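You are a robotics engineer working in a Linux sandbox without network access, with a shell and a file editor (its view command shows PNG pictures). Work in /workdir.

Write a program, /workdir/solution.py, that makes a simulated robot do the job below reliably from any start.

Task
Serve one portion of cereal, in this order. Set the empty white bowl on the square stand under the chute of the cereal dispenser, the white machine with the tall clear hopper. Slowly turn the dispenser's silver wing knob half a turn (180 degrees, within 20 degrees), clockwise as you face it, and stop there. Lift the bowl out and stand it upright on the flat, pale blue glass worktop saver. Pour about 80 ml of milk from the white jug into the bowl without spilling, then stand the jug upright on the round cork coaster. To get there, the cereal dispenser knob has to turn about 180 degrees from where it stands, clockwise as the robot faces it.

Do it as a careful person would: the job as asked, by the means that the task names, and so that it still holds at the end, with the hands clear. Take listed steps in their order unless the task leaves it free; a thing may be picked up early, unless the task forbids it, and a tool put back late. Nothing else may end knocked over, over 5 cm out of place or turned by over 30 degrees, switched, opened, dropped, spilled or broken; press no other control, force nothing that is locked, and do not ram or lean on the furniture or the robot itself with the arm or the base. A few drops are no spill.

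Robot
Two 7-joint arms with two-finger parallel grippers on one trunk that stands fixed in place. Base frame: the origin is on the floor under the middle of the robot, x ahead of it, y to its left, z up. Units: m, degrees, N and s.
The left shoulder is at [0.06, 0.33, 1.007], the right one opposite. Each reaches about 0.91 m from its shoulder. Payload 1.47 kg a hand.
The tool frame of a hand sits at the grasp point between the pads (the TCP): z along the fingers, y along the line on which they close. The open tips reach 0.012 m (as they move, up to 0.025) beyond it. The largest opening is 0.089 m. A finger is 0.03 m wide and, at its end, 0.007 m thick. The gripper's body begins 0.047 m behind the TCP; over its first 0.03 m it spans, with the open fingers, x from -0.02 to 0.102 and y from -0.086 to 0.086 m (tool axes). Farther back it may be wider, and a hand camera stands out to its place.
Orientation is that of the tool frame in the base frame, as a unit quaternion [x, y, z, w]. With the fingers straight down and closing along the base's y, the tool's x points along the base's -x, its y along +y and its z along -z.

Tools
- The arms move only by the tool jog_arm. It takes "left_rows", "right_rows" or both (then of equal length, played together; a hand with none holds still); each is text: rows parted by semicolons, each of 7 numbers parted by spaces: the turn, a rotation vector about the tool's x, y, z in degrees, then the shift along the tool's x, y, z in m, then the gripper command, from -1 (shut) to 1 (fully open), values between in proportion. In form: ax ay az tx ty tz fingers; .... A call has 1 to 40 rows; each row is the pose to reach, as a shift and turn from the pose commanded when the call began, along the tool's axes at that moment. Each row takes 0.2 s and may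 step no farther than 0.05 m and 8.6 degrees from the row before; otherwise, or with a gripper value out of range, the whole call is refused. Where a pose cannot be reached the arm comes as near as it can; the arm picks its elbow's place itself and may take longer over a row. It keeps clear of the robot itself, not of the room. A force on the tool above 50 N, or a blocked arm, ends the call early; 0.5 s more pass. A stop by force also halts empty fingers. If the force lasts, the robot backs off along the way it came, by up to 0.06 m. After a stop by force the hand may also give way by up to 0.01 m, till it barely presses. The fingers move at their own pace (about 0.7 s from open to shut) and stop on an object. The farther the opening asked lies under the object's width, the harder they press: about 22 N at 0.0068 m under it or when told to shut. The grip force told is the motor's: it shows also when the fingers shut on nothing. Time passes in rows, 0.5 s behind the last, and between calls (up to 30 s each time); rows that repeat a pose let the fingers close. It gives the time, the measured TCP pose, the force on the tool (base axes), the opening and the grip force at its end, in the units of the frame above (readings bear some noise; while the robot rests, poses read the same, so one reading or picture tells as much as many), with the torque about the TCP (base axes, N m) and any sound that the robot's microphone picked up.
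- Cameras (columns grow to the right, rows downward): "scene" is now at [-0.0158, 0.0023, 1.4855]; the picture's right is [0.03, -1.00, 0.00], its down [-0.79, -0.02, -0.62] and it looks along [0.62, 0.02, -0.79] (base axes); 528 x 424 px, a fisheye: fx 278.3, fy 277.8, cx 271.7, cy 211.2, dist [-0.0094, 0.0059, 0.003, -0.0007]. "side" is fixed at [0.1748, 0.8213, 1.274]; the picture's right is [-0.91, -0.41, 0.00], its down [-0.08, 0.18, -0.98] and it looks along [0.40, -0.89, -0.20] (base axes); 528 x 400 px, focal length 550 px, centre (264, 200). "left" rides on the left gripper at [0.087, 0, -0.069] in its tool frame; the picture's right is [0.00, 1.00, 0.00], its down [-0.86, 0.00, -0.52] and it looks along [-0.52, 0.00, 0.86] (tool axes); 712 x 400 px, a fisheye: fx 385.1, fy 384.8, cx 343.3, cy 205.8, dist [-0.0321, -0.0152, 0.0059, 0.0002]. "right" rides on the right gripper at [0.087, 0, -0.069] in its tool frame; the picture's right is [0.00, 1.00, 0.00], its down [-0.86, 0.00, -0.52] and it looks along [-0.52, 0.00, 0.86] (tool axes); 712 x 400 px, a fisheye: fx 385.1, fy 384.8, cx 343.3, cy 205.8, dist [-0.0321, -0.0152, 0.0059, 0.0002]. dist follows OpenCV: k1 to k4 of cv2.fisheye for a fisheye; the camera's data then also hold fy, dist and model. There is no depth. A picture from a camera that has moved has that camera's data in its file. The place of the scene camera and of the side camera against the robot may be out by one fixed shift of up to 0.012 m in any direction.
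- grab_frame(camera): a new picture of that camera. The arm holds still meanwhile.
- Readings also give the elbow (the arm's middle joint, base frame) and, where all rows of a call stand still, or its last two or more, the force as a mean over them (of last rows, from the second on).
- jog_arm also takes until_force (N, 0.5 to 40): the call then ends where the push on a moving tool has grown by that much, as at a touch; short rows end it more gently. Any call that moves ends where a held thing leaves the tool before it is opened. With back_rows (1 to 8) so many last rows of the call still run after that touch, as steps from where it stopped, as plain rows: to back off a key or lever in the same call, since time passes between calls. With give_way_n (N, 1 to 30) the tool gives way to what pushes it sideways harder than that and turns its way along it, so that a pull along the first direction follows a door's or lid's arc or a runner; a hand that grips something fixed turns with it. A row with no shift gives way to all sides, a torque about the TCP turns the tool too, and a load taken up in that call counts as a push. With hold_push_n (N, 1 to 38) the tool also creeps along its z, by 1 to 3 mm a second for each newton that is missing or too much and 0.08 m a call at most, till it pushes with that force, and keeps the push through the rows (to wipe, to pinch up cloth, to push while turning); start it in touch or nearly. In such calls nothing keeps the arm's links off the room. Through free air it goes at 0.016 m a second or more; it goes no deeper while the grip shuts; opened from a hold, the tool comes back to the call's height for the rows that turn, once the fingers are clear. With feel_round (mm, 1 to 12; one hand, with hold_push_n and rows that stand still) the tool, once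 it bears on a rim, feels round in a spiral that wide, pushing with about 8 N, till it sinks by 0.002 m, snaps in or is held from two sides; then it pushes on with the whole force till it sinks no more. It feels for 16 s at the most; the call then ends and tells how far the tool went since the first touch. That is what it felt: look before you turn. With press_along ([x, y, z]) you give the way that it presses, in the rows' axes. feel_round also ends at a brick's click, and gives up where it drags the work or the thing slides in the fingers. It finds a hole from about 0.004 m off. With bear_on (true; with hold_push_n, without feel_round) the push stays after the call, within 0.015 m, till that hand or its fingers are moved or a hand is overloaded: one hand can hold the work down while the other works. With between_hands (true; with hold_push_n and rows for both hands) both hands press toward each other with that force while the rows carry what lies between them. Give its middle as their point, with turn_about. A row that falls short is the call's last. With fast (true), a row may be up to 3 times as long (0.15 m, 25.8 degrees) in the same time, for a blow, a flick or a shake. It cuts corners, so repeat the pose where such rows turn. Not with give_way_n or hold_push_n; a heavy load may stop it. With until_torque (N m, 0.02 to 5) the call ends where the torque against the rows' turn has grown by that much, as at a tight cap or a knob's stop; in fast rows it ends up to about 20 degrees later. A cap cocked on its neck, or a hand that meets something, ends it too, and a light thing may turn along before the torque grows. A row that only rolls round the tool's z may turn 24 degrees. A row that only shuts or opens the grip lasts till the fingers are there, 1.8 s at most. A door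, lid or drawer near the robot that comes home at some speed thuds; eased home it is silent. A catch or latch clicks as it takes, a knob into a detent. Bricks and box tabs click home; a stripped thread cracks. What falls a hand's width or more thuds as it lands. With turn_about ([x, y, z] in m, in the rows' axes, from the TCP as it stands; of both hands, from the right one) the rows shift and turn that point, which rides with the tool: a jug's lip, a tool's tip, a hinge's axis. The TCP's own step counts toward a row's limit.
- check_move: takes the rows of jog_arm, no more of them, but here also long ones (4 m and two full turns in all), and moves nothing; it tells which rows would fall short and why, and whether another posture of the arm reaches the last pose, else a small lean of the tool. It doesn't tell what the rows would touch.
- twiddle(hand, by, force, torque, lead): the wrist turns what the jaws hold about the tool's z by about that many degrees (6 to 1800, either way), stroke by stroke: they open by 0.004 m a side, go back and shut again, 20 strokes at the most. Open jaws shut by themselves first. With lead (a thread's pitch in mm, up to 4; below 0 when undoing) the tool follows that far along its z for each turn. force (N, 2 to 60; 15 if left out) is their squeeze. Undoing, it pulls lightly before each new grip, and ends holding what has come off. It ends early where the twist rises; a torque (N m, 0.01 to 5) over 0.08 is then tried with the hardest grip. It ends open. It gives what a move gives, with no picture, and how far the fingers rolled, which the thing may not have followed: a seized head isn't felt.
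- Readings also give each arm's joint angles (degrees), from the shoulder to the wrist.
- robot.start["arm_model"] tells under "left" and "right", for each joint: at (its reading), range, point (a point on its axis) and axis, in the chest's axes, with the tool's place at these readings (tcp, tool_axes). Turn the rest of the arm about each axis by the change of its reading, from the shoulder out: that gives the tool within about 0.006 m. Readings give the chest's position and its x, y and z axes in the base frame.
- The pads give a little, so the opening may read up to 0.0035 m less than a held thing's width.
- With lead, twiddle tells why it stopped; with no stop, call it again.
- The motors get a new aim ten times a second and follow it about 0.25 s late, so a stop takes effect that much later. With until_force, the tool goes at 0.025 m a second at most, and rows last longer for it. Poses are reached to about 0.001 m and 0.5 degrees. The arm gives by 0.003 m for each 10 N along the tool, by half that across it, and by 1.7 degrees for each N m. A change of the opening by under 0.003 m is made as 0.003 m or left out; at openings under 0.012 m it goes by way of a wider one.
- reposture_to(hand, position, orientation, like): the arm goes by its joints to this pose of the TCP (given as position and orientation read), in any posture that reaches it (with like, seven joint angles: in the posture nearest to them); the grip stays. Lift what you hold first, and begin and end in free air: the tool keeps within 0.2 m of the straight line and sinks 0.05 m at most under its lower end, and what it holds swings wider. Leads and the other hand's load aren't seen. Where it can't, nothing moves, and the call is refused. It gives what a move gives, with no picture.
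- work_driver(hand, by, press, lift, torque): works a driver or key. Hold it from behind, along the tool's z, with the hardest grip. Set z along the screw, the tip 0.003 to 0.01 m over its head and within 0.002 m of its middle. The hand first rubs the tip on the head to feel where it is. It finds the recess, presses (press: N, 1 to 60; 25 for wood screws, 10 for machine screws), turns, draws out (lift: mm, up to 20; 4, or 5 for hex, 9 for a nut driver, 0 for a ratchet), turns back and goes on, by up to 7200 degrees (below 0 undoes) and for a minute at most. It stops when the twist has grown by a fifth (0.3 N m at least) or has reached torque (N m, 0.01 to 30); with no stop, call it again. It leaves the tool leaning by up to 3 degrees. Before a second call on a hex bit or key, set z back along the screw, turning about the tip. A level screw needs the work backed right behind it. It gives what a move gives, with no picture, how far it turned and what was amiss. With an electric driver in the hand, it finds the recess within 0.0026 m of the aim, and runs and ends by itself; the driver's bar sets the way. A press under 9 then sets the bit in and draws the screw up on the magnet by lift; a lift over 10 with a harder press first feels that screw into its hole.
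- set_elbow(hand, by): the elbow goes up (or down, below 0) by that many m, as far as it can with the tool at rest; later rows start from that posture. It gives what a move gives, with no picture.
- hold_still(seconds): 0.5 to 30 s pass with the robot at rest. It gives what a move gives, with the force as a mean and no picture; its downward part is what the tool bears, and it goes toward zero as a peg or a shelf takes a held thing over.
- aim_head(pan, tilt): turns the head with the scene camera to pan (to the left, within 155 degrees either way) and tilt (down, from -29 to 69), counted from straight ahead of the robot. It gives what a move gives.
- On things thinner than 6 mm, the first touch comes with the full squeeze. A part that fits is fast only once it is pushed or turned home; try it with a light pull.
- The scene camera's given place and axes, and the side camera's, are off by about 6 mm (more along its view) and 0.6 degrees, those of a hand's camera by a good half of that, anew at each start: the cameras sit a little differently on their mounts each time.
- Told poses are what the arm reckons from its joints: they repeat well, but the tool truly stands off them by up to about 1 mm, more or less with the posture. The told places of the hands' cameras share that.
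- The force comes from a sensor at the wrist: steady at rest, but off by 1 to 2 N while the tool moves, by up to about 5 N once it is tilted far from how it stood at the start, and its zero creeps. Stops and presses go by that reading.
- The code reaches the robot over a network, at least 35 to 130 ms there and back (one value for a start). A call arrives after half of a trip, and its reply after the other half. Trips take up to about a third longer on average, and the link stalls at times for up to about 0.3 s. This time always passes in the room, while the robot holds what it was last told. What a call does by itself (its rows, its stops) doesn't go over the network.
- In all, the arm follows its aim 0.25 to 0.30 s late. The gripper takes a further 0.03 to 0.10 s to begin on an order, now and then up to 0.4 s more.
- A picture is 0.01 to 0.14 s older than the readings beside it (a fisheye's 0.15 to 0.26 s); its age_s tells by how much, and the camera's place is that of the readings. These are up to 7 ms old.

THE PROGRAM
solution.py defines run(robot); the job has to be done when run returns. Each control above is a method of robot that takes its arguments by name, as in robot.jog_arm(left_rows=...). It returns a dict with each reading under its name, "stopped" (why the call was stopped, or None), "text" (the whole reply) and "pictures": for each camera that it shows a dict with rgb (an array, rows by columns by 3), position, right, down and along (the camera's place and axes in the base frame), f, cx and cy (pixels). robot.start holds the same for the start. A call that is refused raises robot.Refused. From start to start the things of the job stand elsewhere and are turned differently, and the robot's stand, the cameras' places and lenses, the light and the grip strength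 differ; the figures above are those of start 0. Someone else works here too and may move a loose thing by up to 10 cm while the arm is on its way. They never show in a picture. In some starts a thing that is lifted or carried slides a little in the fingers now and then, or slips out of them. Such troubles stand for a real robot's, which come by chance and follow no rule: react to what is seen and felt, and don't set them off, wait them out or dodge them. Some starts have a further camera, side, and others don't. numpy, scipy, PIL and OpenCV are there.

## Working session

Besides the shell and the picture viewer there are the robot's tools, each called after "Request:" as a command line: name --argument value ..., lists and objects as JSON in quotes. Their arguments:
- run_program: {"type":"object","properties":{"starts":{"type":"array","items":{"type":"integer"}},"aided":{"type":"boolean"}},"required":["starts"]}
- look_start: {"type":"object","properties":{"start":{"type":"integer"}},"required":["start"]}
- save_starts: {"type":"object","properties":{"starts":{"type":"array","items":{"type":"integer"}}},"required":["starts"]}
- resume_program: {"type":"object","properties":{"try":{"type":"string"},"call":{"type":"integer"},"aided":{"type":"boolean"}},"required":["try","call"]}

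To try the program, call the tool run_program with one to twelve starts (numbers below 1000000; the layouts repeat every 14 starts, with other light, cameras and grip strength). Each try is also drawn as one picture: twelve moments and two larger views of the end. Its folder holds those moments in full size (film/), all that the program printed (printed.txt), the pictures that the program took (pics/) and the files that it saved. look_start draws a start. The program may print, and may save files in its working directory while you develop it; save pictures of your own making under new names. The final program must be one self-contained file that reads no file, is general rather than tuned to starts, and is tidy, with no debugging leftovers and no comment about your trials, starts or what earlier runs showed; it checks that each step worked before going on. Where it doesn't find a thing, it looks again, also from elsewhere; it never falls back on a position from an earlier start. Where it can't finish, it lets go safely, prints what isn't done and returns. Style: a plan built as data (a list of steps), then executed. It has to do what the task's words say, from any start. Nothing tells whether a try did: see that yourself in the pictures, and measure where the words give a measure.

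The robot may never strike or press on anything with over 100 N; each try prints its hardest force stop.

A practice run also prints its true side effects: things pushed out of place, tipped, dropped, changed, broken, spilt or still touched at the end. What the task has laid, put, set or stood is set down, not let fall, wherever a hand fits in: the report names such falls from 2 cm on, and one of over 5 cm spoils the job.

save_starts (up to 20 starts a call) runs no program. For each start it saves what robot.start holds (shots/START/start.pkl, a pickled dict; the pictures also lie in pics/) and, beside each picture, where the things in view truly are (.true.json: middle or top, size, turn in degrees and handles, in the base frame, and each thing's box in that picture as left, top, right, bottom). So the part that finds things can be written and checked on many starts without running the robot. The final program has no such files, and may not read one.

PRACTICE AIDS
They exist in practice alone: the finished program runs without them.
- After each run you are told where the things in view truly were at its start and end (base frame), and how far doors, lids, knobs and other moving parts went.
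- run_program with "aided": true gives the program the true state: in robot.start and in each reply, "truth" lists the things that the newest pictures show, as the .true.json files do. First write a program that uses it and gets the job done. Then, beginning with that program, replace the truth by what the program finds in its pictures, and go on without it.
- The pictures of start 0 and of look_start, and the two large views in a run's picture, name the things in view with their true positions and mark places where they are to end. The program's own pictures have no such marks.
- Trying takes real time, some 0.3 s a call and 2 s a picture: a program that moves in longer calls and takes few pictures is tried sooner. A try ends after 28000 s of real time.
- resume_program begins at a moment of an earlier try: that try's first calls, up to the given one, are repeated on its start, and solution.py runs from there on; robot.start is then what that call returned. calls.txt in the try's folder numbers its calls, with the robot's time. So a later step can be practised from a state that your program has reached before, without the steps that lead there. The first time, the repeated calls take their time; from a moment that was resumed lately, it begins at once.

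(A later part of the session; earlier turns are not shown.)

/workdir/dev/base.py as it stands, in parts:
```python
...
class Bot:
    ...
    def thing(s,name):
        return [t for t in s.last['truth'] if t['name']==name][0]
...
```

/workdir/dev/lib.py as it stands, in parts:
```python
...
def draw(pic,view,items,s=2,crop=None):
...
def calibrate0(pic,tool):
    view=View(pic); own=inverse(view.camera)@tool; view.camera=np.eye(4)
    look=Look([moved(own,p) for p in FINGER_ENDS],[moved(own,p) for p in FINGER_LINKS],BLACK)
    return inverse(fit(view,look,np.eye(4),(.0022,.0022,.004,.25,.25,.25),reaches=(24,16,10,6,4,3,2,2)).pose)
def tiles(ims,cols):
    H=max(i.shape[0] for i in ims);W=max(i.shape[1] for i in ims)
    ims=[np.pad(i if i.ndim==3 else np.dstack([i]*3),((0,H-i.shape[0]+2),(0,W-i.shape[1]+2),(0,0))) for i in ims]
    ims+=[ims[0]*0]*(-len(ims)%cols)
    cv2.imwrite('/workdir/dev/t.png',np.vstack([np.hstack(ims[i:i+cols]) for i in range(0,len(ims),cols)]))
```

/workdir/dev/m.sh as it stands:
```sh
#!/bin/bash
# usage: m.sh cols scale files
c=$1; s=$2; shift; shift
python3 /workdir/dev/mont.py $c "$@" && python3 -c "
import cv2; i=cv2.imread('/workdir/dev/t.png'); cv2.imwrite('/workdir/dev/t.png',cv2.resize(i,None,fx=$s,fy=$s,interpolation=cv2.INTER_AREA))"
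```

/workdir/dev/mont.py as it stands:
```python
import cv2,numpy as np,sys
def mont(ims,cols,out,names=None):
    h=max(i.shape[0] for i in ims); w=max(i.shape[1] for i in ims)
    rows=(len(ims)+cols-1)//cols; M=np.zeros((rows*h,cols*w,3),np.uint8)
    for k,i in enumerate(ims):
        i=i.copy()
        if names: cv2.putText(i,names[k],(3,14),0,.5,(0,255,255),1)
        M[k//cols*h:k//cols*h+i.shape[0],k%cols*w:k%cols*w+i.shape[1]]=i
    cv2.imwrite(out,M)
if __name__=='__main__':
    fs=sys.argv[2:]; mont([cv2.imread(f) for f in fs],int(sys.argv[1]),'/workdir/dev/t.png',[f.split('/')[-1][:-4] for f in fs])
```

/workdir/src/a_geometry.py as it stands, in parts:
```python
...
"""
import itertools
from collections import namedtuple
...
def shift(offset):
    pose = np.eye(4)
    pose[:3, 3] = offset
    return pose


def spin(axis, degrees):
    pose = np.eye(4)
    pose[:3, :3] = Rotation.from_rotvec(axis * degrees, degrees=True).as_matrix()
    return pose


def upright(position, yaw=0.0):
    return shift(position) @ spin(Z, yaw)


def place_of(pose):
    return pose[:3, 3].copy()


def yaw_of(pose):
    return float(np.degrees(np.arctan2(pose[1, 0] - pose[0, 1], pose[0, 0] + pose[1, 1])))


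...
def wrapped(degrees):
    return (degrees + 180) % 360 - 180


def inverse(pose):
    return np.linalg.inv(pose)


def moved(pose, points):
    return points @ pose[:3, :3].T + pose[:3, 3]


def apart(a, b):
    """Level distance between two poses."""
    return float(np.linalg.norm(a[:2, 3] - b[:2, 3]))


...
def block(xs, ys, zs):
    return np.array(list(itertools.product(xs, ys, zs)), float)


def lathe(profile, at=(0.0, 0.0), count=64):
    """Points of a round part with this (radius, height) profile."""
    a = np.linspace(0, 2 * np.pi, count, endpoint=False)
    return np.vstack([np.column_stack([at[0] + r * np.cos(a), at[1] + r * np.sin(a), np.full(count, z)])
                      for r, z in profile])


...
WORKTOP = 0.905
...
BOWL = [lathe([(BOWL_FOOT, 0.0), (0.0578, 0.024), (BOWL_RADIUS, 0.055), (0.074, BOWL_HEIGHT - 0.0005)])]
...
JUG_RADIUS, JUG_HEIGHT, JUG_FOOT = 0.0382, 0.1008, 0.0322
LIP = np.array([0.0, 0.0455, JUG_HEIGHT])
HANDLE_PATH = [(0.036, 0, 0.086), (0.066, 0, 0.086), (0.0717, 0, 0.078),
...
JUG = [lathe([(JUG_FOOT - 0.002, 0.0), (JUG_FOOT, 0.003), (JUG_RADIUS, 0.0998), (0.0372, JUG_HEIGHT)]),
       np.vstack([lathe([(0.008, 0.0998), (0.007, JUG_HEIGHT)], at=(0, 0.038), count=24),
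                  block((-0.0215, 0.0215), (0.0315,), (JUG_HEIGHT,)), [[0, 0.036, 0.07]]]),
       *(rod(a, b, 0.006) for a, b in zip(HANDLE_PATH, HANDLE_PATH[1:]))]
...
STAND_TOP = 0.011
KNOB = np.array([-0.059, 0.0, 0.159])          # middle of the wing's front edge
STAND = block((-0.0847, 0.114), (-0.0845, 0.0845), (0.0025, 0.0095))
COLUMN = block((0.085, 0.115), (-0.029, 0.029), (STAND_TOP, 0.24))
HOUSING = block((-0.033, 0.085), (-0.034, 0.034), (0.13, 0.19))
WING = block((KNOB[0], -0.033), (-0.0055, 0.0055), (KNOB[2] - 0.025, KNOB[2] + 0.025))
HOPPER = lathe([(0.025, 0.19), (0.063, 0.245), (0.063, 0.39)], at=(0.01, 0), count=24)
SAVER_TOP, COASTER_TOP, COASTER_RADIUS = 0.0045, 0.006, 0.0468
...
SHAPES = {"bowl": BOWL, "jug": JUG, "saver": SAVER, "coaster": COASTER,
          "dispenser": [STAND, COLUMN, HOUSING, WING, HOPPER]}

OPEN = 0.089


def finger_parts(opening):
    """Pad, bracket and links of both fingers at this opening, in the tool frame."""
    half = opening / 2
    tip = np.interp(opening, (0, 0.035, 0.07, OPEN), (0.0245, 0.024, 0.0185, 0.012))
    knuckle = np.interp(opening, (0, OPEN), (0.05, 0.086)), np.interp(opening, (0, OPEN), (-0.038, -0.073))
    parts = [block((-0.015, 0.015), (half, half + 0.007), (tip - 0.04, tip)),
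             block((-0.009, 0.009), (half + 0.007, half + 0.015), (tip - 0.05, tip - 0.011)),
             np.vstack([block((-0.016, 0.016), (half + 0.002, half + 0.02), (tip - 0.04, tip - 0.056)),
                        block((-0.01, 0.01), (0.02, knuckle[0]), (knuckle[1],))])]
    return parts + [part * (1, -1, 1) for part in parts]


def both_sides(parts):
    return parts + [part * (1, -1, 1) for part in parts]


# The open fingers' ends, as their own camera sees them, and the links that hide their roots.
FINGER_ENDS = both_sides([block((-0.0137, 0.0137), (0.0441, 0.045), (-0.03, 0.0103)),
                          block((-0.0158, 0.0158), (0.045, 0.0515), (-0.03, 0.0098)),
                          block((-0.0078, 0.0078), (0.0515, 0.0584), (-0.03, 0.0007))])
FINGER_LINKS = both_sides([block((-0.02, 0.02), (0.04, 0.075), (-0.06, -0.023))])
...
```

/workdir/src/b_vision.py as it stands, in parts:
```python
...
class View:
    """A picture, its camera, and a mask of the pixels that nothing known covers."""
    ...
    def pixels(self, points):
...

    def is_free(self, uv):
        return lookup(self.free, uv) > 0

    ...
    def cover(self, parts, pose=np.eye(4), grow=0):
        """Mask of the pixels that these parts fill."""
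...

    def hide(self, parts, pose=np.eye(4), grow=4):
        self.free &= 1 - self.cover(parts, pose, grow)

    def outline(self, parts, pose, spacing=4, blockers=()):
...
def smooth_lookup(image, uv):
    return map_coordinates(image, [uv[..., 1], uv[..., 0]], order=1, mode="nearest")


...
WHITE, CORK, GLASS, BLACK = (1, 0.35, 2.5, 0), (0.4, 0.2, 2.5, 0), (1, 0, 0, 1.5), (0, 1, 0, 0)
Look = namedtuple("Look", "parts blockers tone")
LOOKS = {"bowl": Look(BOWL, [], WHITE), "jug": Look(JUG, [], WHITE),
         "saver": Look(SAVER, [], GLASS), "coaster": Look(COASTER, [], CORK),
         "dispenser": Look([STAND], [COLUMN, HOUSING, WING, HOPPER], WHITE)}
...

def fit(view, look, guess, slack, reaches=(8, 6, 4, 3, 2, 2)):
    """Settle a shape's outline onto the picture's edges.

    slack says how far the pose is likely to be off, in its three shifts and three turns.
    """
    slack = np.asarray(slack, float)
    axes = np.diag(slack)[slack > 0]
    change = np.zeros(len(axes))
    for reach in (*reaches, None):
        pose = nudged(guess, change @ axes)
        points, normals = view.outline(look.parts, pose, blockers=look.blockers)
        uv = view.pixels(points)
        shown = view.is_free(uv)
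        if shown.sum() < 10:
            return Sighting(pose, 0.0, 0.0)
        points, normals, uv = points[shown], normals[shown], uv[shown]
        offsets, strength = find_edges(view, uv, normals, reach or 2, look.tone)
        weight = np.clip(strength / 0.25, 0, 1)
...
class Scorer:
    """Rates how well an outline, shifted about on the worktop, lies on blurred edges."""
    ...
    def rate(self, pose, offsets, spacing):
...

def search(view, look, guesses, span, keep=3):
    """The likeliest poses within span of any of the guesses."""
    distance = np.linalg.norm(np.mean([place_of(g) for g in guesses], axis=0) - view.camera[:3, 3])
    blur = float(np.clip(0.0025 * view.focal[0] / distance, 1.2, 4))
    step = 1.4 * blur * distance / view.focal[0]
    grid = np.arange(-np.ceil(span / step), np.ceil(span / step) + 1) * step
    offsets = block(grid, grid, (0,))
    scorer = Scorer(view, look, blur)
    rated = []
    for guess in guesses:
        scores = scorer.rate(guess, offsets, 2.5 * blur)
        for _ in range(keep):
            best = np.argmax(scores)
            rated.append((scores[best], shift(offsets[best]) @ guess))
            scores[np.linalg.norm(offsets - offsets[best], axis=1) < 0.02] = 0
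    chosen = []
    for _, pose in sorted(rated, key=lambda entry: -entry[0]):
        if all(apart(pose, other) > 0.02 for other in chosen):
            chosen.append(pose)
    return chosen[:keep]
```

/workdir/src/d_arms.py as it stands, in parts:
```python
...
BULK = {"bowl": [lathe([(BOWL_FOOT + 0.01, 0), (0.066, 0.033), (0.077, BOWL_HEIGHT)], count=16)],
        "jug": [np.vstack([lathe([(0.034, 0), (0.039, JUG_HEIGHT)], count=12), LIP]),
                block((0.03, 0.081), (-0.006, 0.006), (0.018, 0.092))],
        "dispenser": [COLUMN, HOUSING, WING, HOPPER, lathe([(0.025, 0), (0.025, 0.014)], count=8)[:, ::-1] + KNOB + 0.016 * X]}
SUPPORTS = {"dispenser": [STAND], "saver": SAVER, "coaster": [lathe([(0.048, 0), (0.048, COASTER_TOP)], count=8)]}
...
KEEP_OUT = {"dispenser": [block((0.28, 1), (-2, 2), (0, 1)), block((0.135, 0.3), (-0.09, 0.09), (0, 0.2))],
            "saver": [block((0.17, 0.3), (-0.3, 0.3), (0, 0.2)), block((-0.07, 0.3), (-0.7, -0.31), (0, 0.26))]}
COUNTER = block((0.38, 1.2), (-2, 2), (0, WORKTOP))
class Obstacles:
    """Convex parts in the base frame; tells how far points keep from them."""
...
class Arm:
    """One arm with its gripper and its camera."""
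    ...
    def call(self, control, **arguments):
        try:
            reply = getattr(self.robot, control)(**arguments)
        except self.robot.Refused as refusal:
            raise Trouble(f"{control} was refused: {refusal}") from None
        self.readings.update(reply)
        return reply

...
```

View /workdir/dev/t.png

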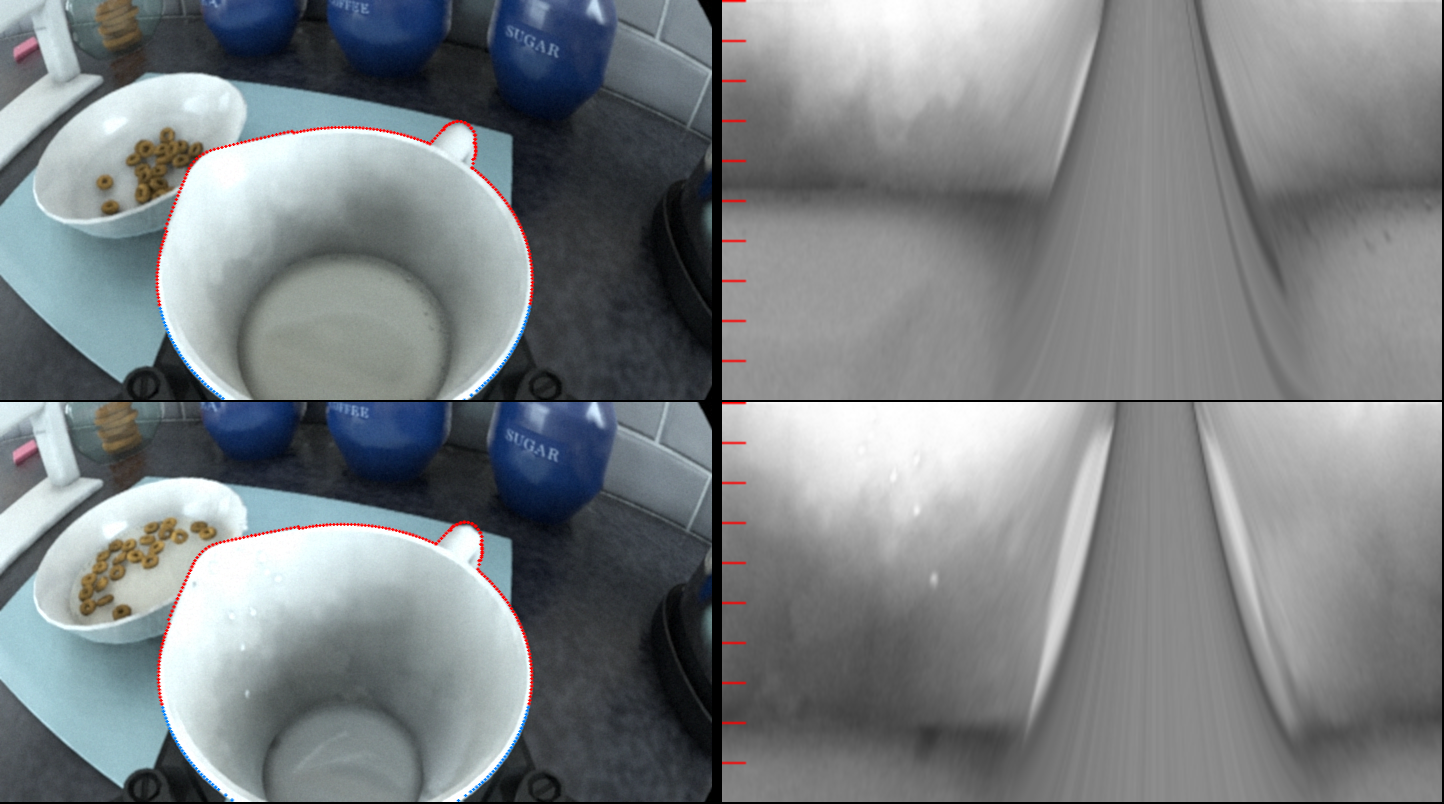

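```bash
cd /workdir && grep "^right t" runs/006_start0/printed.txt | cut -c1-150; grep "^right t" runs/005_start0/printed.txt | cut -c1-150 | tail -16; cat > dev/t12.py <<'E'
from lib import *
ims=[]
for s in range(21,27):
    d=pickle.load(open(f'runs/007_start{s}/data.pkl','rb'))[0]; ims.append(d['pic']['rgb'][:,:,::-1])
tiles(ims,3)
E
python3 dev/t12.py
```

```text
right t 164.1 at [ 0.6863 -0.3903  1.0236] err 0.0010 0.2 q [4.5, 6.9, -11.5, 116.7, 82.7, 20.5, -136.3] F [0.5, 0.5, -3.5] [-0.02, 0.06, -0.05] w 0.0
right t 171.3 at [ 0.6869 -0.3891  1.0286] err 0.0011 0.4 q [6.4, 6.4, -10.8, 117.2, 77.4, 14.6, -135.0] F [0.5, 0.4, -3.4] [-0.04, 0.07, -0.05] w 0.0
right t 178.2 at [ 0.6871 -0.39    1.0301] err 0.0006 0.3 q [7.3, 6.4, -10.8, 117.5, 73.2, 11.8, -133.2] F [0.5, 0.4, -3.2] [-0.02, 0.09, -0.03] w 0.0
right t 185.2 at [ 0.6865 -0.3884  1.03  ] err 0.0010 0.3 q [8.4, 6.3, -10.5, 118.3, 69.7, 8.4, -132.7] F [0.4, 0.7, -3.3] [-0.04, 0.05, -0.06] w 0.07
right t 192.1 at [ 0.6864 -0.3881  1.0327] err 0.0009 0.1 q [9.8, 6.2, -10.7, 119.3, 64.2, 4.9, -129.3] F [0.6, 0.4, -3.0] [-0.03, 0.1, -0.03] w 0.072
right t 198.9 at [ 0.6864 -0.3863  1.0326] err 0.0004 0.0 q [11.9, 6.3, -11.9, 120.7, 56.2, 1.6, -124.1] F [0.8, 0.8, -2.6] [-0.05, 0.11, -0.07] w 0.0
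right t 206.0 at [ 0.6869 -0.3843  1.0339] err 0.0003 0.2 q [16.3, 6.3, -16.2, 122.7, 44.1, -1.6, -114.8] F [0.7, 0.1, -2.3] [0.0, 0.12, -0.02] w 0.07
right t 212.9 at [ 0.6865 -0.3832  1.0357] err 0.0009 0.5 q [25.4, 6.3, -26.4, 124.7, 29.7, -3.2, -103.0] F [0.6, 0.1, -2.9] [-0.01, 0.04, -0.02] w 0.
right t 221.8 at [ 0.6873 -0.3903  1.0199] err 0.0010 0.2 q [0.7, 7.6, -9.8, 116.3, 86.4, 25.8, -135.7] F [0.7, 0.3, -2.4] [-0.04, 0.09, 0.0] w 0.0716
right t 229.6 at [ 0.6862 -0.4266  1.025 ] err 0.0009 0.3 q [-11.1, 14.5, -13.8, 113.3, 98.7, 59.0, -125.0] F [0.6, 0.3, -2.1] [-0.06, 0.08, 0.02] w 0
right t 231.8 at [ 0.6151 -0.4706  1.0245] err 0.0006 0.2 q [-12.1, 0.6, -15.7, 129.7, 105.5, 49.9, -130.4] F [0.7, 0.3, -2.7] [-0.03, 0.03, -0.02] w 
right t 233.7 at [ 0.6159 -0.4707  0.9804] err 0.0007 0.2 q [-12.7, 5.9, -16.0, 130.7, 110.2, 53.3, -137.1] F [0.7, 0.1, -2.0] [-0.04, 0.11, 0.04] w 0
right t 111.4 at [ 0.6388 -0.1114  1.0107] err 0.0011 0.0 q [22.9, 15.3, -9.5, 97.3, 29.2, 53.6, -155.8] F [0.4, 0.1, -0.1] [-0.02, 0.06, 0.01] w 0.02
right t 112.4 at [ 0.659  -0.0656  1.0105] err 0.0003 0.2 q [24.8, 21.7, -7.9, 88.8, 28.0, 53.9, -150.7] F [0.2, 0.3, 0.0] [-0.06, 0.03, -0.01] w 0.02
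right t 114.3 at [ 0.6695 -0.0489  0.9679] err 0.0042 0.9 q [24.7, 26.1, -6.1, 89.5, 30.0, 48.1, -152.2] F [-0.8, -5.2, 2.5] [0.43, -0.04, 0.01] w 0.0
right t 119.5 at [ 0.6689 -0.0463  0.9773] err 0.0012 0.6 q [25.0, 26.0, -6.3, 87.9, 28.5, 50.1, -150.5] F [0.4, 0.1, -2.8] [-0.18, 0.12, 0.01] w 0.00
right t 127.2 at [ 0.6244 -0.3239  0.9712] err 0.0003 0.5 q [13.6, 3.0, -15.2, 122.2, 21.1, 31.0, -127.5] F [0.1, 0.2, -2.7] [-0.09, 0.19, -0.01] w 0.
right t 129.0 at [ 0.6239 -0.3238  0.9595] err 0.0096 0.6 q [13.6, 4.0, -15.0, 123.1, 21.9, 29.4, -127.9] F [0.4, 0.5, -1.8] [-0.09, 0.14, -0.05] w 0.
right t 132.1 at [ 0.5983 -0.3331  1.0136] err 0.0005 0.0 q [12.6, -4.7, -15.4, 123.7, 15.3, 36.7, -123.1] F [0.1, 0.6, 0.1] [-0.09, 0.03, -0.04] w 0.
right t 133.9 at [ 0.5006 -0.3798  1.1497] err 0.0007 0.2 q [8.1, -25.6, -16.4, 119.9, 6.3, 60.8, -119.9] F [0.1, 0.4, 0.2] [-0.07, 0.04, -0.02] w 0.0
right t 139.4 at [ 0.5352 -0.5025  0.9879] err 0.0009 0.1 q [-15.3, -4.1, -24.2, 140.7, 99.5, 58.5, -136.2] F [0.4, 0.5, 0.1] [-0.03, 0.02, -0.03] w 0
right t 142.0 at [ 0.6156 -0.4705  0.966 ] err 0.0010 0.2 q [-10.3, 7.9, -18.9, 131.0, 111.6, 55.0, -139.1] F [0.7, 0.3, 0.0] [-0.02, 0.02, -0.01] w 0
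right t 148.5 at [ 0.6151 -0.4708  0.9786] err 0.0014 0.1 q [-10.0, 6.0, -18.8, 130.8, 110.2, 53.7, -137.1] F [0.6, 0.5, -3.4] [-0.04, 0.06, -0.02] w 
right t 153.7 at [ 0.6154 -0.4707  1.026 ] err 0.0010 0.0 q [-9.5, 0.6, -18.4, 129.6, 105.2, 50.0, -130.1] F [0.6, 0.0, -3.5] [0.0, 0.03, 0.03] w 0.07
right t 158.3 at [ 0.6873 -0.3891  1.0206] err 0.0008 0.2 q [2.8, 7.6, -12.2, 116.3, 87.1, 26.4, -136.1] F [0.7, 0.5, -3.2] [-0.03, 0.1, -0.02] w 0.07
```

View /workdir/dev/t.png

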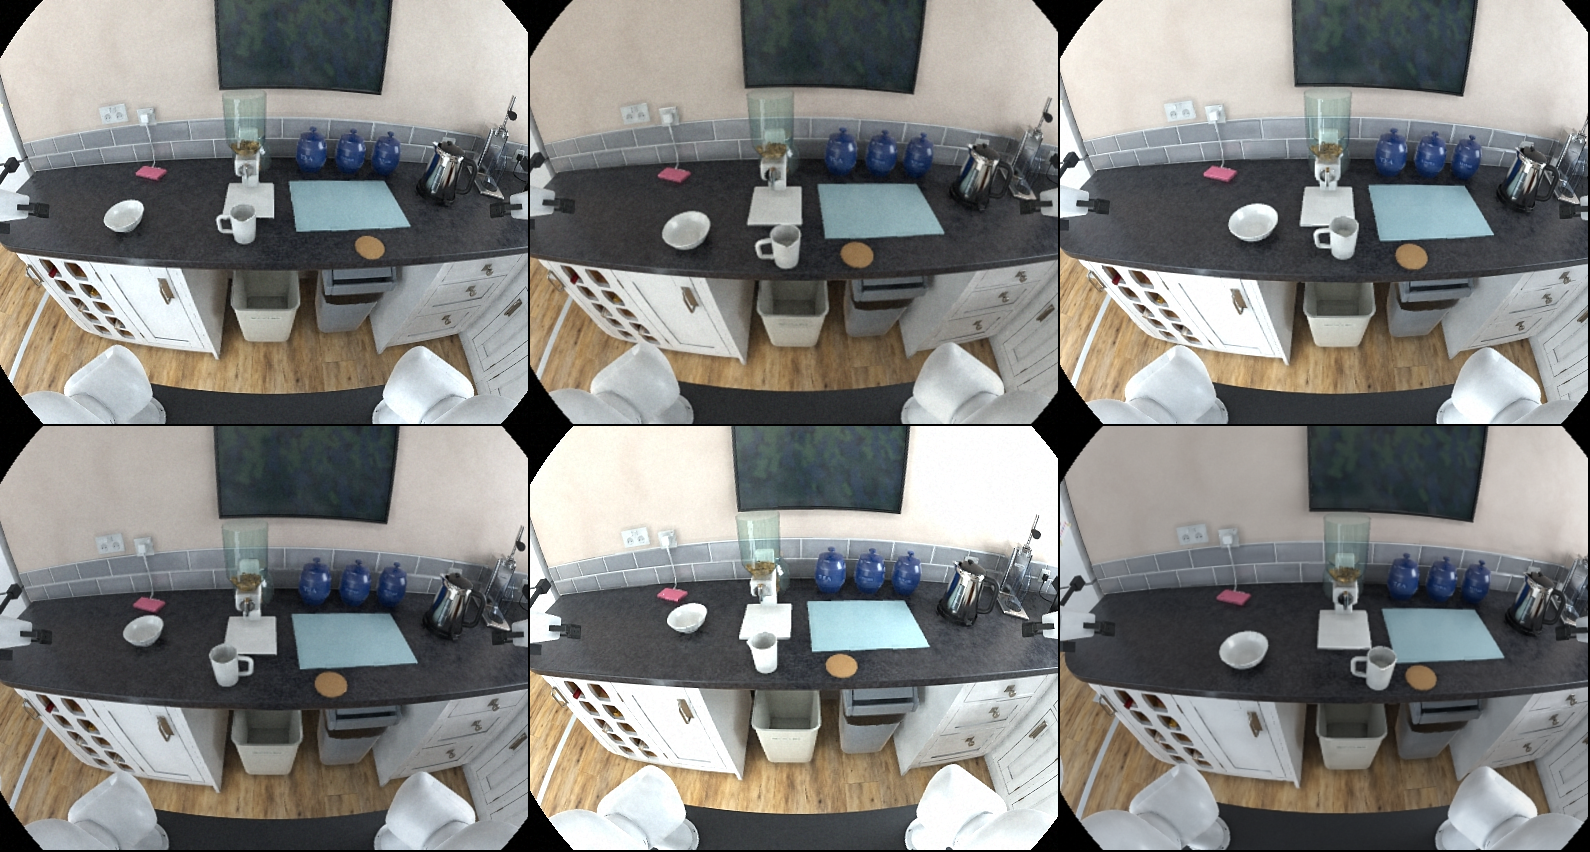

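```bash
cd /workdir && ls runs/004_start0/pics | grep -E "left.png|right.png" | tr '\n' ' '; L=($(ls runs/004_start0/pics/*left.png)); R=($(ls runs/005_start0/pics/*right.png)); dev/m.sh 3 0.75 ${L[5]} ${L[6]} ${L[7]} ${L[8]} ${L[9]} ${L[11]} ${R[0]} ${R[2]} runs/004_start0/pics/0[12]?_right.png
```

```text
000_left.png 000_right.png 006_right.png 008_right.png 015_right.png 018_right.png 021_right.png 026_left.png 030_left.png 032_left.png 036_left.png 040_left.png 047_left.png 055_left.png 059_left.png 062_left.png 075_left.png 077_left.png 
```

View /workdir/dev/t.png

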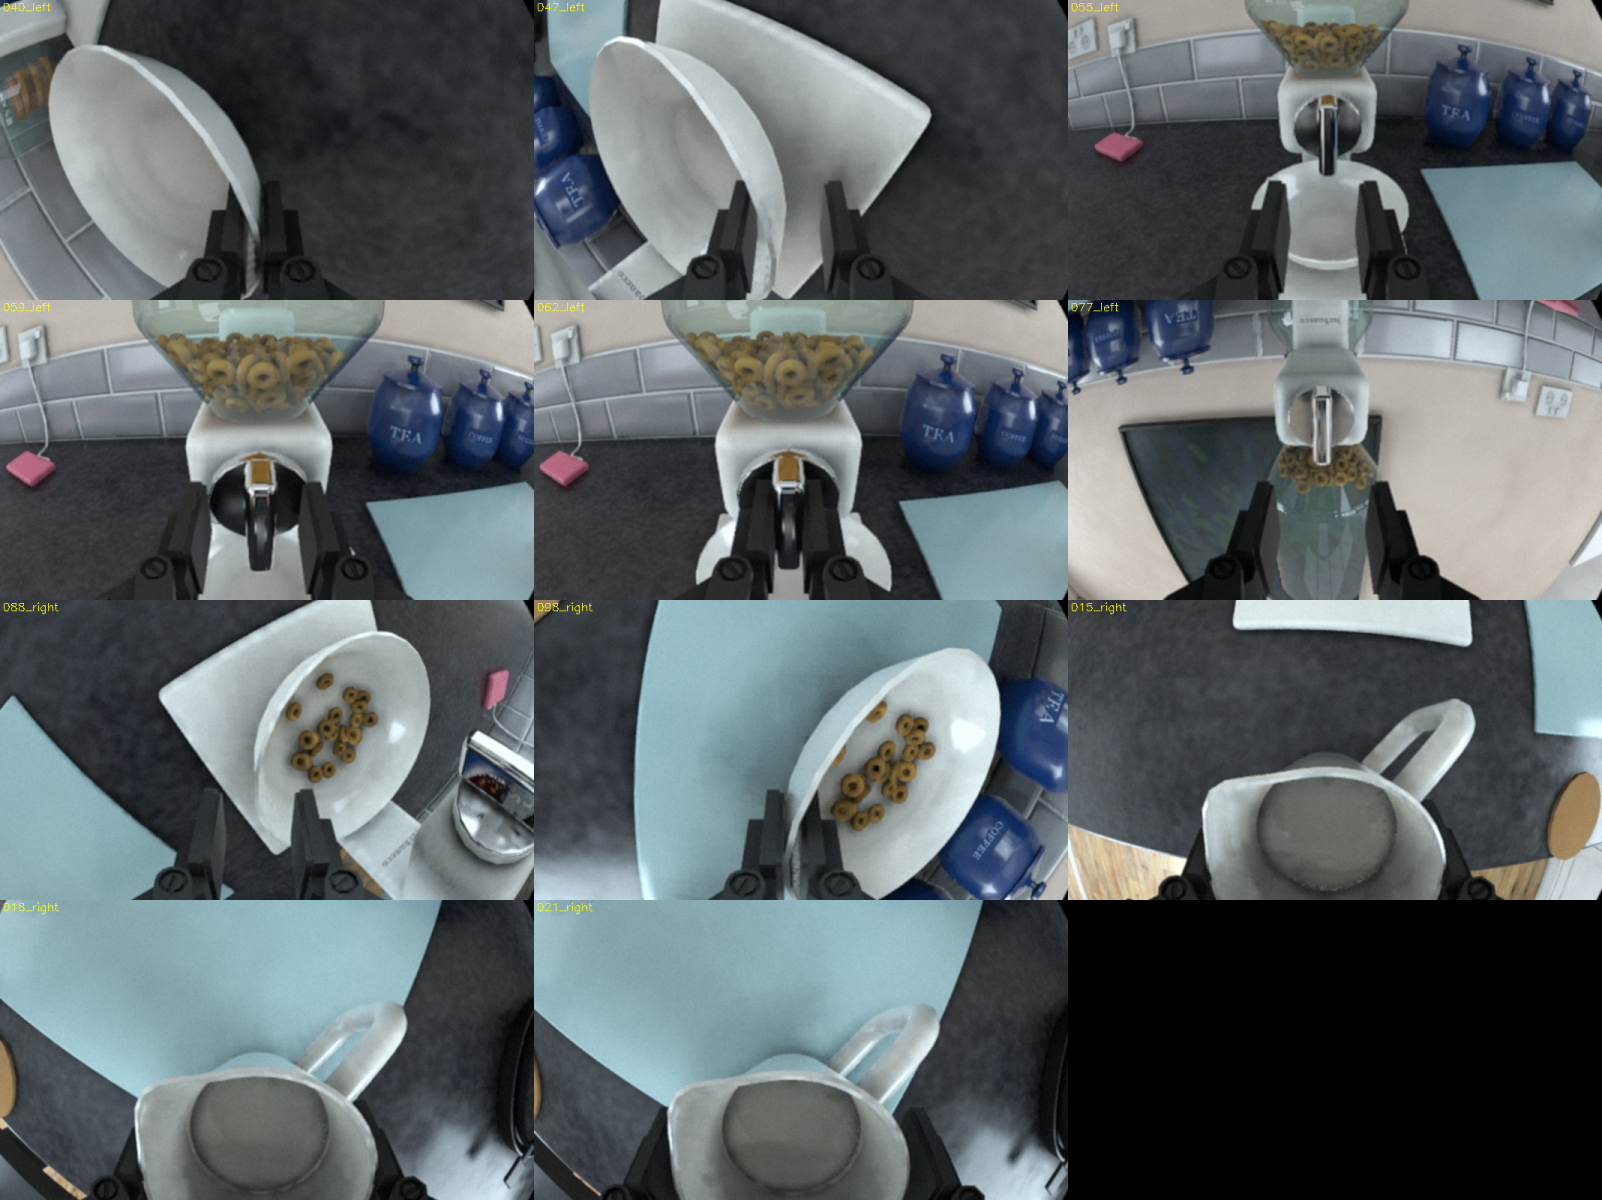

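```bash
cd /workdir && python3 - <<'E'
s=open('src/b_vision.py').read()
s=s.replace('''def fit(view, look, guess, slack, reaches=(8, 6, 4, 3, 2, 2)):''','''def fit(view, look, guess, slack):''')
s=s.replace('''    change = np.zeros(len(axes))
    for reach in (*reaches, None):''','''    change = np.zeros(len(axes))
    widest = np.clip(2 * slack[:3].max() * view.scale(moved(guess, look.parts[0])), 4, 28)
    for reach in (*np.geomspace(widest, 2, 7), None):''')
s=s.replace('''    def is_free(self, uv):''','''    def distance(self, points):
        return float(np.linalg.norm(points.mean(axis=0) - self.camera[:3, 3]))

    def scale(self, points):
        """Pixels to the metre, about these points."""
        return self.focal[0] / self.distance(points)

    def is_free(self, uv):''')
s=s.replace('''    def hide(self, parts, pose=np.eye(4), grow=4):
        self.free &= 1 - self.cover(parts, pose, grow)
''','''    def without(self, parts, pose=np.eye(4), grow=3):
        """This view with the pixels of these parts masked."""
        view = copy.copy(self)
        view.free = self.free & (1 - self.cover(parts, pose, grow))
        return view
''')
s=s.replace('''def search(view, look, guesses, span, keep=3):
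    """The likeliest poses within span of any of the guesses."""
    distance = np.linalg.norm(np.mean([place_of(g) for g in guesses], axis=0) - view.camera[:3, 3])
    blur = float(np.clip(0.0025 * view.focal[0] / distance, 1.2, 4))
    step = 1.4 * blur * distance / view.focal[0]
''','''def search(view, look, guesses, span, keep=4):
    """The likeliest poses within span of any of the guesses."""
    scale = view.scale(np.array([place_of(guess) for guess in guesses]))
    blur = float(np.clip(0.0025 * scale, 1.2, 4))
    step = 1.4 * blur / scale
''')
s+='''

def likely_turns(view, look, pose):
    """The pose turned to the two yaws at which the outline suits the picture best."""
    scale = view.scale(pose[None, :3, 3])
    blur = float(np.clip(0.002 * scale, 0.8, 4))
    scorer, offsets = Scorer(view, look, blur), block((-1, 0, 1), (-1, 0, 1), (0,)) * blur / scale
    turns = [pose @ spin(Z, yaw) for yaw in range(0, 360, 10)]
    scores = np.array([scorer.rate(turned, offsets, 2 * blur).max() for turned in turns])
    scores *= (scores >= np.roll(scores, 1)) & (scores >= np.roll(scores, -1))
    return [turns[i] for i in np.argsort(-scores)[:2]]


def mount_error(view, look, pose, slack):
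    """How the camera truly sits against its told place, from a thing whose pose is known; None if unseen."""
    own = inverse(view.camera) @ pose
    centred = copy.copy(view)
    centred.camera = np.eye(4)
    placed = Look([moved(own, part) for part in look.parts], [moved(own, part) for part in look.blockers], look.tone)
    sighting = fit(centred, placed, np.eye(4), slack)
    return inverse(sighting.pose) if sighting.support > 0.55 else None


def inner_radius(height):
    return JUG_INSIDE[0] + JUG_INSIDE[1] * height


def milk_level(view, jug):
    """Height of the dark line where the milk meets the jug's inner wall; None if there is no clear one."""
    heights = np.arange(JUG_FLOOR, 0.082, 0.00025)
    wall = lathe([(inner_radius(height), height) for height in heights], count=120).reshape(len(heights), -1, 3)
    eye = moved(inverse(jug), view.camera[:3, 3])
    through_mouth = wall + (eye - wall) * ((JUG_HEIGHT - wall[..., 2:]) / (eye[2] - wall[..., 2:]))
    uv = view.pixels(moved(jug, wall))
    shown = view.is_free(uv) & (np.linalg.norm(through_mouth[..., :2], axis=2) < inner_radius(JUG_HEIGHT) - 0.003)
    light = np.log(smooth_lookup(view.light, uv) + 10)
    dip = gaussian_filter1d(light, 16, axis=0, mode="nearest") - gaussian_filter1d(light, 3, axis=0, mode="nearest")
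    depth = (np.clip(dip, -0.15, 0.15) * shown).sum(axis=1) / (shown.sum(axis=1) + 5)
    best = np.argmax(depth)
    return float(heights[best]) if depth[best] > 0.025 else None


def milk_below(tilt, point):
    """ml that the jug holds under the level plane through this point of it, when tilted to its spout."""
    across, heights = np.arange(-0.036, 0.036, 0.0002), np.arange(JUG_FLOOR, JUG_HEIGHT, 0.0002)[:, None] + 0.0001
    chords = 2 * np.sqrt(np.maximum(inner_radius(heights) ** 2 - across ** 2, 0))
    above = (heights - point[2]) * np.cos(np.radians(tilt)) - (across - point[1]) * np.sin(np.radians(tilt))
    return float(chords[above < 0].sum() * 0.0002 ** 2 * 1e6)


def wing_angle(view, dispenser):
    """Angle of the knob's wing from upright, clockwise from the front; None if it does not stand out."""
    angles, lengths = np.arange(-90, 90), np.linspace(-0.019, 0.019, 20)
    section = block((KNOB[0] + 0.002,), np.linspace(-0.009, 0.009, 25), lengths) - KNOB * X
    ridges = []
    for angle in angles:
        points = moved(dispenser @ shift(KNOB) @ spin(X, angle), section)
        light = np.log(smooth_lookup(view.light, view.pixels(points)) + 20).reshape(25, -1)
        ridges.append(np.abs(np.median(np.diff(light, axis=0), axis=1)).sum())
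    ridges = gaussian_filter1d(ridges, 2, mode="wrap")
    return float(angles[np.argmax(ridges)]) if ridges.max() > 2 * np.median(ridges) else None


def cereal_share(view, bowl):
    """Share of the bowl's floor that looks golden."""
    floor = view.cover([lathe([(0.045, 0.02), (0.03, 0.008)])], bowl) & view.free
    if floor.sum() < 30:
        return 0.0
    china = np.percentile(view.warmth[view.cover(BOWL, bowl) > 0], 25)
    return float(np.mean(view.warmth[floor > 0] > china + 0.1))
'''
open('src/b_vision.py','w').write(s)
s=open('src/a_geometry.py').read()
s=s.replace("import itertools","import copy\nimport itertools")
s=s.replace("LIP = np.array","JUG_FLOOR, JUG_INSIDE = 0.004, (0.0292, 0.06)      # inner radius at the foot, and its growth with height\nLIP = np.array")
s=s.replace('''def both_sides(parts):
    return parts + [part * (1, -1, 1) for part in parts]


''','')
s=s.replace('''def finger_parts(opening):''','''def both_sides(parts):
    return parts + [part * (1, -1, 1) for part in parts]


def finger_parts(opening):''')
s=s.replace("    return parts + [part * (1, -1, 1) for part in parts]\n\n\n# The open","    return both_sides(parts)\n\n\n# The open")
open('src/a_geometry.py','w').write(s)
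s=open('dev/lib.py').read()
s=s.replace(",reaches=(24,16,10,6,4,3,2,2)","")
open('dev/lib.py','w').write(s)
E
git mv 2>/dev/null; mv src/d_arms.py src/c_arms.py
cat > src/d_kitchen.py <<'E'


# ---------------------------------------------------------------- keeping track of things

THINGS = ("saver", "dispenser", "coaster", "bowl", "jug")
PORTABLE = ("bowl", "jug")
YAW_SLACK = {"saver": 3, "dispenser": 3, "coaster": 0, "bowl": 0, "jug": 8}
BODIES = {**LOOKS, "jug": Look(JUG[:1], [], WHITE)}        # what is searched for
FINGERS = Look(FINGER_ENDS, FINGER_LINKS, BLACK)
STRAY = 0.13                                               # how far a thing may have been moved
HEAD = {"pan": 0, "tilt": 40}
WORK_PLACE = [upright((x, y, WORKTOP)) for x in (0.52, 0.72) for y in np.arange(-0.6, 0.61, 0.2)]


def merit(sighting):
    return sighting.support * min(1.0, sighting.seen / 0.45)


class Kitchen:
    """The robot, and what it knows about the things of the job."""

    def __init__(self, robot):
        readings = dict(robot.start)
        self.arms = {side: Arm(robot, readings, side) for side in ("left", "right")}
        self.call = self.arms["left"].call
        self.mount_errors = {camera: np.eye(4) for camera in ("scene", *self.arms)}
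        self.things = {}                 # name: pose
        self.doubt = {}                  # name: how far that pose may be off
        self.turned = 0.0                # of the knob
        self.milk = []                   # ml in the jug, before the first pour and after each one

    def view(self, camera):
        """A new picture, with the robot's own parts masked."""
        picture = self.call("grab_frame", camera=camera)["pictures"][camera]
        view = View(picture, self.mount_errors[camera])
        view.own_arm = self.arms.get(camera)
        return view

    def floor(self, point):
        """Height of what a thing at this point stands on."""
        tops = [WORKTOP]
        for name, (part,) in SUPPORTS.items():
            if name in self.things:
                own = moved(inverse(self.things[name]), point)[:2]
                if np.all((own > part[:, :2].min(axis=0) - 0.01) & (own < part[:, :2].max(axis=0) + 0.01)):
                    tops.append(WORKTOP + TOPS[name])
        return max(tops)

    def standing(self, pose):
        """The pose set upright on what is under it."""
        return upright((*pose[:2, 3], self.floor(place_of(pose))), yaw_of(pose))

    def view_of(self, name, view):
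        """The view without whatever may hide this thing."""
        fronts = [moved(pose, part) for other, pose in self.things.items() if other != name
                  for part in UPRIGHTS.get(other, [])]
        if name in PORTABLE and name in self.things:
            distance = view.distance(moved(self.things[name], SHAPES[name][0]))
            fronts = [part for part in fronts if view.distance(part) < distance]
        for arm in self.arms.values():
            fronts += [moved(arm.pose, part) for part in finger_parts(arm.opening)] if arm is view.own_arm else arm.parts()
        return view.without(fronts)

    def track(self, name, view, guess, tilt=0.0):
        """Fit a thing's outline from about this pose."""
        level = max(0.005, 0.011 * view.distance(guess[None, :3, 3]))
        height = 0.0007 + 0.001 * tilt
        return fit(view, LOOKS[name], guess, (level, level, height, tilt, tilt, YAW_SLACK[name]))

    def seek(self, name, view, guesses, span):
        """The best sighting of a thing within span of the guesses."""
        sightings = []
        for pose in search(view, BODIES[name], guesses, span):
            pose = self.standing(pose) if name in PORTABLE else pose
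            if name == "jug":
                pose = fit(view, BODIES[name], pose, (0.005, 0.005, 0, 0, 0, 0)).pose
            for turned in likely_turns(view, LOOKS[name], pose) if name == "jug" else [pose]:
                sightings.append(self.track(name, view, self.track(name, view, turned).pose))
        best = max(sightings, key=merit)
        if name in PORTABLE and 0.3 < merit(best) < 0.8:
            askew = self.track(name, view, best.pose, tilt=5)
            best = askew if merit(askew) > merit(best) + 0.15 else best
        return best

    def spot(self, name, view, everywhere=False):
        """Look for a thing in a view and note where it is. Gives whether it was seen."""
        view, known = self.view_of(name, view), self.things.get(name)
        if known is None or everywhere:
            yaws = (-20, -10, 0, 10, 20) if name in ("saver", "dispenser") else (0,)
            best = self.seek(name, view, [pose @ spin(Z, yaw) for pose in WORK_PLACE for yaw in yaws], 0.11)
        else:
            best = self.track(name, view, known)
            if best.support < 0.85 or best.seen < 0.3:
                yaws = (-20, -10, 0, 10, 20) if name in ("saver", "dispenser") else (0,)
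                other = self.seek(name, view, [known @ spin(Z, yaw) for yaw in yaws], STRAY)
                best = other if merit(other) > max(merit(best) + 0.1, 0.7) else best
        if merit(best) < 0.55:
            return False
        doubt = 0.002 + 0.01 * view.distance(best.pose[None, :3, 3])
        if known is None or doubt < 1.2 * self.doubt[name] or apart(known, best.pose) > doubt + self.doubt[name]:
            self.things[name], self.doubt[name] = best.pose, doubt
        return True

    def glance(self, names, cameras):
        """Look for these things with one camera after another. Gives those that stayed unseen."""
        for camera in cameras:
            if names:
                view = self.view(camera)
                names = [name for name in names if not self.spot(name, view)]
        return names

    def obstacles(self, arm=None, leaving_out=None, ground=True):
        """What an arm has to keep clear of."""
        tables = (BULK, KEEP_OUT, SUPPORTS) if ground else (BULK, KEEP_OUT)
        parts = [moved(pose, part) for name, pose in self.things.items() if name != leaving_out
                 for table in tables for part in table.get(name, [])]
        parts += [part for other in self.arms.values() if other is not arm for part in other.parts()[:2]]
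        return Obstacles(parts + [COUNTER] * ground)
E
python3 - <<'E'
s=open('/workdir/src/a_geometry.py').read()
s=s.replace('''          "dispenser": [STAND, COLUMN, HOUSING, WING, HOPPER]}''','''          "dispenser": [STAND, COLUMN, HOUSING, WING, HOPPER]}
UPRIGHTS = {"bowl": BOWL, "jug": JUG, "dispenser": [COLUMN, HOUSING, WING, HOPPER]}
TOPS = {"dispenser": STAND_TOP, "saver": SAVER_TOP, "coaster": COASTER_TOP}''')
open('/workdir/src/a_geometry.py','w').write(s)
E
cat >> dev/lib.py <<'E'
class Fake:
    class Refused(Exception): pass
    def __init__(s,start): s.start=start
def offline(d):
    k=Kitchen(Fake(d['readings'])); return k
def oview(k,d):
    v=View(d['pic'],k.mount_errors[d['cam']]); v.own_arm=k.arms.get(d['cam']); k.arms['left'].readings.update(d['readings']); return v
E
cat > dev/t13.py <<'E'
from lib import *
rng=np.random.default_rng(0)
def err(k,n,T): 
    return f"{n[:4]} {((k.things[n]-T[n])[:2,3]*1000).round().astype(int)} {wrapped(yaw_of(k.things[n])-yaw_of(T[n]))*(YAW_SLACK[n]>0):.0f}" if n in k.things else n+' MISSING'
for s in range(21,27):
    D=pickle.load(open(f'runs/007_start{s}/data.pkl','rb')); k=offline(D[0]); T=D[-1]['truth']; t=time.time()
    v=oview(k,D[0])
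    for n in THINGS: k.spot(n,v)
    print(s,'scene',[err(k,n,T) for n in THINGS],round(time.time()-t,1))
    out=[]
    for d in D[1:]:
        c=d['cam']
        if d['tag']=='open': k.mount_errors[c]=mount_error(View(d['pic']),FINGERS,d['pose'][c],(.0022,.0022,.004,.25,.25,.25))
        n={'jug far':'jug','jug near':'jug','coaster':'coaster','saver':'saver','stand':'dispenser','bowl':'bowl','knob':'dispenser'}.get(d['tag'])
        if n:
            a=rng.uniform(0,6.3); k.things=dict(T); k.things[n]=shift(rng.uniform(.01,.1)*np.array([np.cos(a),np.sin(a),0]))@T[n]@spin(Z,rng.uniform(-180,180) if n=='jug' else rng.uniform(-10,10)); k.doubt={m:.01 for m in T}
            t=time.time(); v=oview(k,d); ok=k.spot(n,v); out.append(err(k,n,T)+('' if ok else ' NO')+f' {time.time()-t:.1f}s')
            if n=='jug': out.append(milk_level(k.view_of('jug',v),k.things['jug']))
            if d['tag']=='knob': out.append(('wing',wing_angle(v,k.things[n])))
            if n=='bowl': out.append(cereal_share(v,k.things[n]))
    print('  ',out)
E
python3 dev/t13.py
```

```text
21 scene ['save [-1 13] 0', 'disp [ 2 10] 1', 'coas [ 0 11] 0', 'bowl [-2  9] 0', 'jug [-2 10] -2'] 4.6
   ['jug [ 1 -2] -0 0.8s', 0.049500000000000044, 'jug [ 1 -1] -0 0.9s', 0.051000000000000045, 'coas [ 0 -1] 0 0.1s', 'save [ 0 -2] -0 1.1s', 'disp [ 0 -3] -0 0.0s', 'bowl [ 1 -1] 0 0.2s', 0.0, 'disp [ 0 -1] 0 0.5s', 'disp [ 0 -1] -0 0.5s', ('wing', -1.0)]
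22 scene ['save [16 15] -0', 'disp [22 19] -0', 'coas [14 12] 0', 'bowl [15 23] 0', 'jug [12 15] -3'] 4.4
   ['jug [0 0] -0 0.8s', 0.04300000000000004, 'jug [0 0] -0 0.9s', 0.04275000000000004, 'coas [1 0] -0 0.1s', 'save [2 1] -0 1.1s', 'disp [-1  2] -0 0.4s', 'bowl [1 1] -0 0.2s', 0.0, 'disp [ 0 -1] 0 0.5s', 'disp [-1  0] 0 0.5s', ('wing', -1.0)]
23 scene ['save [  7 -11] -0', 'disp [21 -8] 2', 'coas [  6 -10] 0', 'bowl [15  2] 0', 'jug [ 8 -6] -4'] 4.4
   ['jug [-1  0] -0 0.8s', 0.049750000000000044, 'jug [-1  1] 0 0.9s', 0.051500000000000046, 'coas [0 1] -0 0.1s', 'save [0 2] -0 1.1s', 'disp [-3  2] 0 0.5s', 'bowl [0 0] 0 0.2s', 0.0, 'disp [ 0 -1] 0 0.6s', 'disp [2 0] 0 0.6s', ('wing', 1.0)]
24 scene ['save [0 4] 0', 'disp [6 2] 1', 'coas [2 3] 0', 'bowl [0 1] 0', 'jug [0 3] 0'] 4.6
   ['jug [0 1] 0 0.9s', 0.05400000000000005, 'jug [0 2] 0 1.0s', 0.05500000000000005, 'coas [-1  0] 0 0.1s', 'save [0 0] 0 1.2s', 'disp [0 0] 0 0.5s', 'bowl [ 1 -1] 0 0.0s', 0.0, 'disp [ 0 -1] 0 0.5s', 'disp [0 2] 0 0.6s', ('wing', -1.0)]
25 scene ['save [32  5] 0', 'disp [41  8] -0', 'coas [29  2] 0', 'bowl [32 15] 0', 'jug [180 -30] -164'] 4.9
   ['jug [0 0] -0 0.9s', 0.04625000000000004, 'jug [0 0] -0 1.0s', 0.04775000000000004, 'coas [ 0 -1] -0 0.1s', 'save [1 0] 0 1.3s', 'disp [-1  0] 0 0.6s', 'bowl [ 1 -1] -0 0.2s', 0.0, 'disp [ 1 -1] -0 0.6s', 'disp [1 0] 0 0.5s', ('wing', 0.0)]
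26 scene ['save [ 20 -13] -1', 'disp [29 -7] -0', 'coas [ 20 -10] 0', 'bowl [27 -2] 0', 'jug [19 -7] -4'] 4.5
   ['jug [0 0] -0 0.9s', 0.04800000000000004, 'jug [0 0] -0 0.9s', 0.049500000000000044, 'coas [0 0] -0 0.1s', 'save [0 0] 0 1.1s', 'disp [-2  1] 1 0.5s', 'bowl [1 0] 0 0.2s', 0.0, 'disp [1 1] 0 0.5s', 'disp [ 0 -1] 0 0.5s', ('wing', 0.0)]
```

```bash
cd /workdir && cat > dev/t14.py <<'E'
from lib import *
D=pickle.load(open(f'runs/007_start25/data.pkl','rb')); k=offline(D[0]); T=D[-1]['truth']
v=oview(k,D[0])
for n in THINGS[:-1]: k.spot(n,v)
w=k.view_of('jug',v); ims=[]
for p in search(w,BODIES['jug'],WORK_PLACE,.11):
    p=k.standing(p); p=fit(w,BODIES['jug'],p,(.005,.005,0,0,0,0)).pose
    for t in likely_turns(w,LOOKS['jug'],p):
        s=k.track('jug',w,k.track('jug',w,t).pose); print(place_of(s.pose),round(yaw_of(s.pose)),s.support,s.seen)
        ims.append(draw(D[0]['pic'],w,[(LOOKS['jug'],s.pose)],5,crop=18))
tiles(ims,4)
E
python3 dev/t14.py
```

```text
[0.5796 0.1085 0.905 ] 11 0.6494638919830322 1.0
[0.5803 0.1089 0.905 ] 170 0.637287437915802 1.0
[0.7335 0.0721 0.9159] -154 0.690392017364502 0.9111111111111111
[0.7234 0.0715 0.9159] -24 0.6149953007698059 0.8181818181818182
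[ 0.489  -0.1013  0.905 ] 180 0.6496074795722961 1.0
[ 0.4886 -0.102   0.905 ] 25 0.6208515763282776 1.0
[0.578  0.1083 0.9051] -21 0.6226140856742859 1.0
[0.579  0.1085 0.9051] 44 0.6442809700965881 1.0
```

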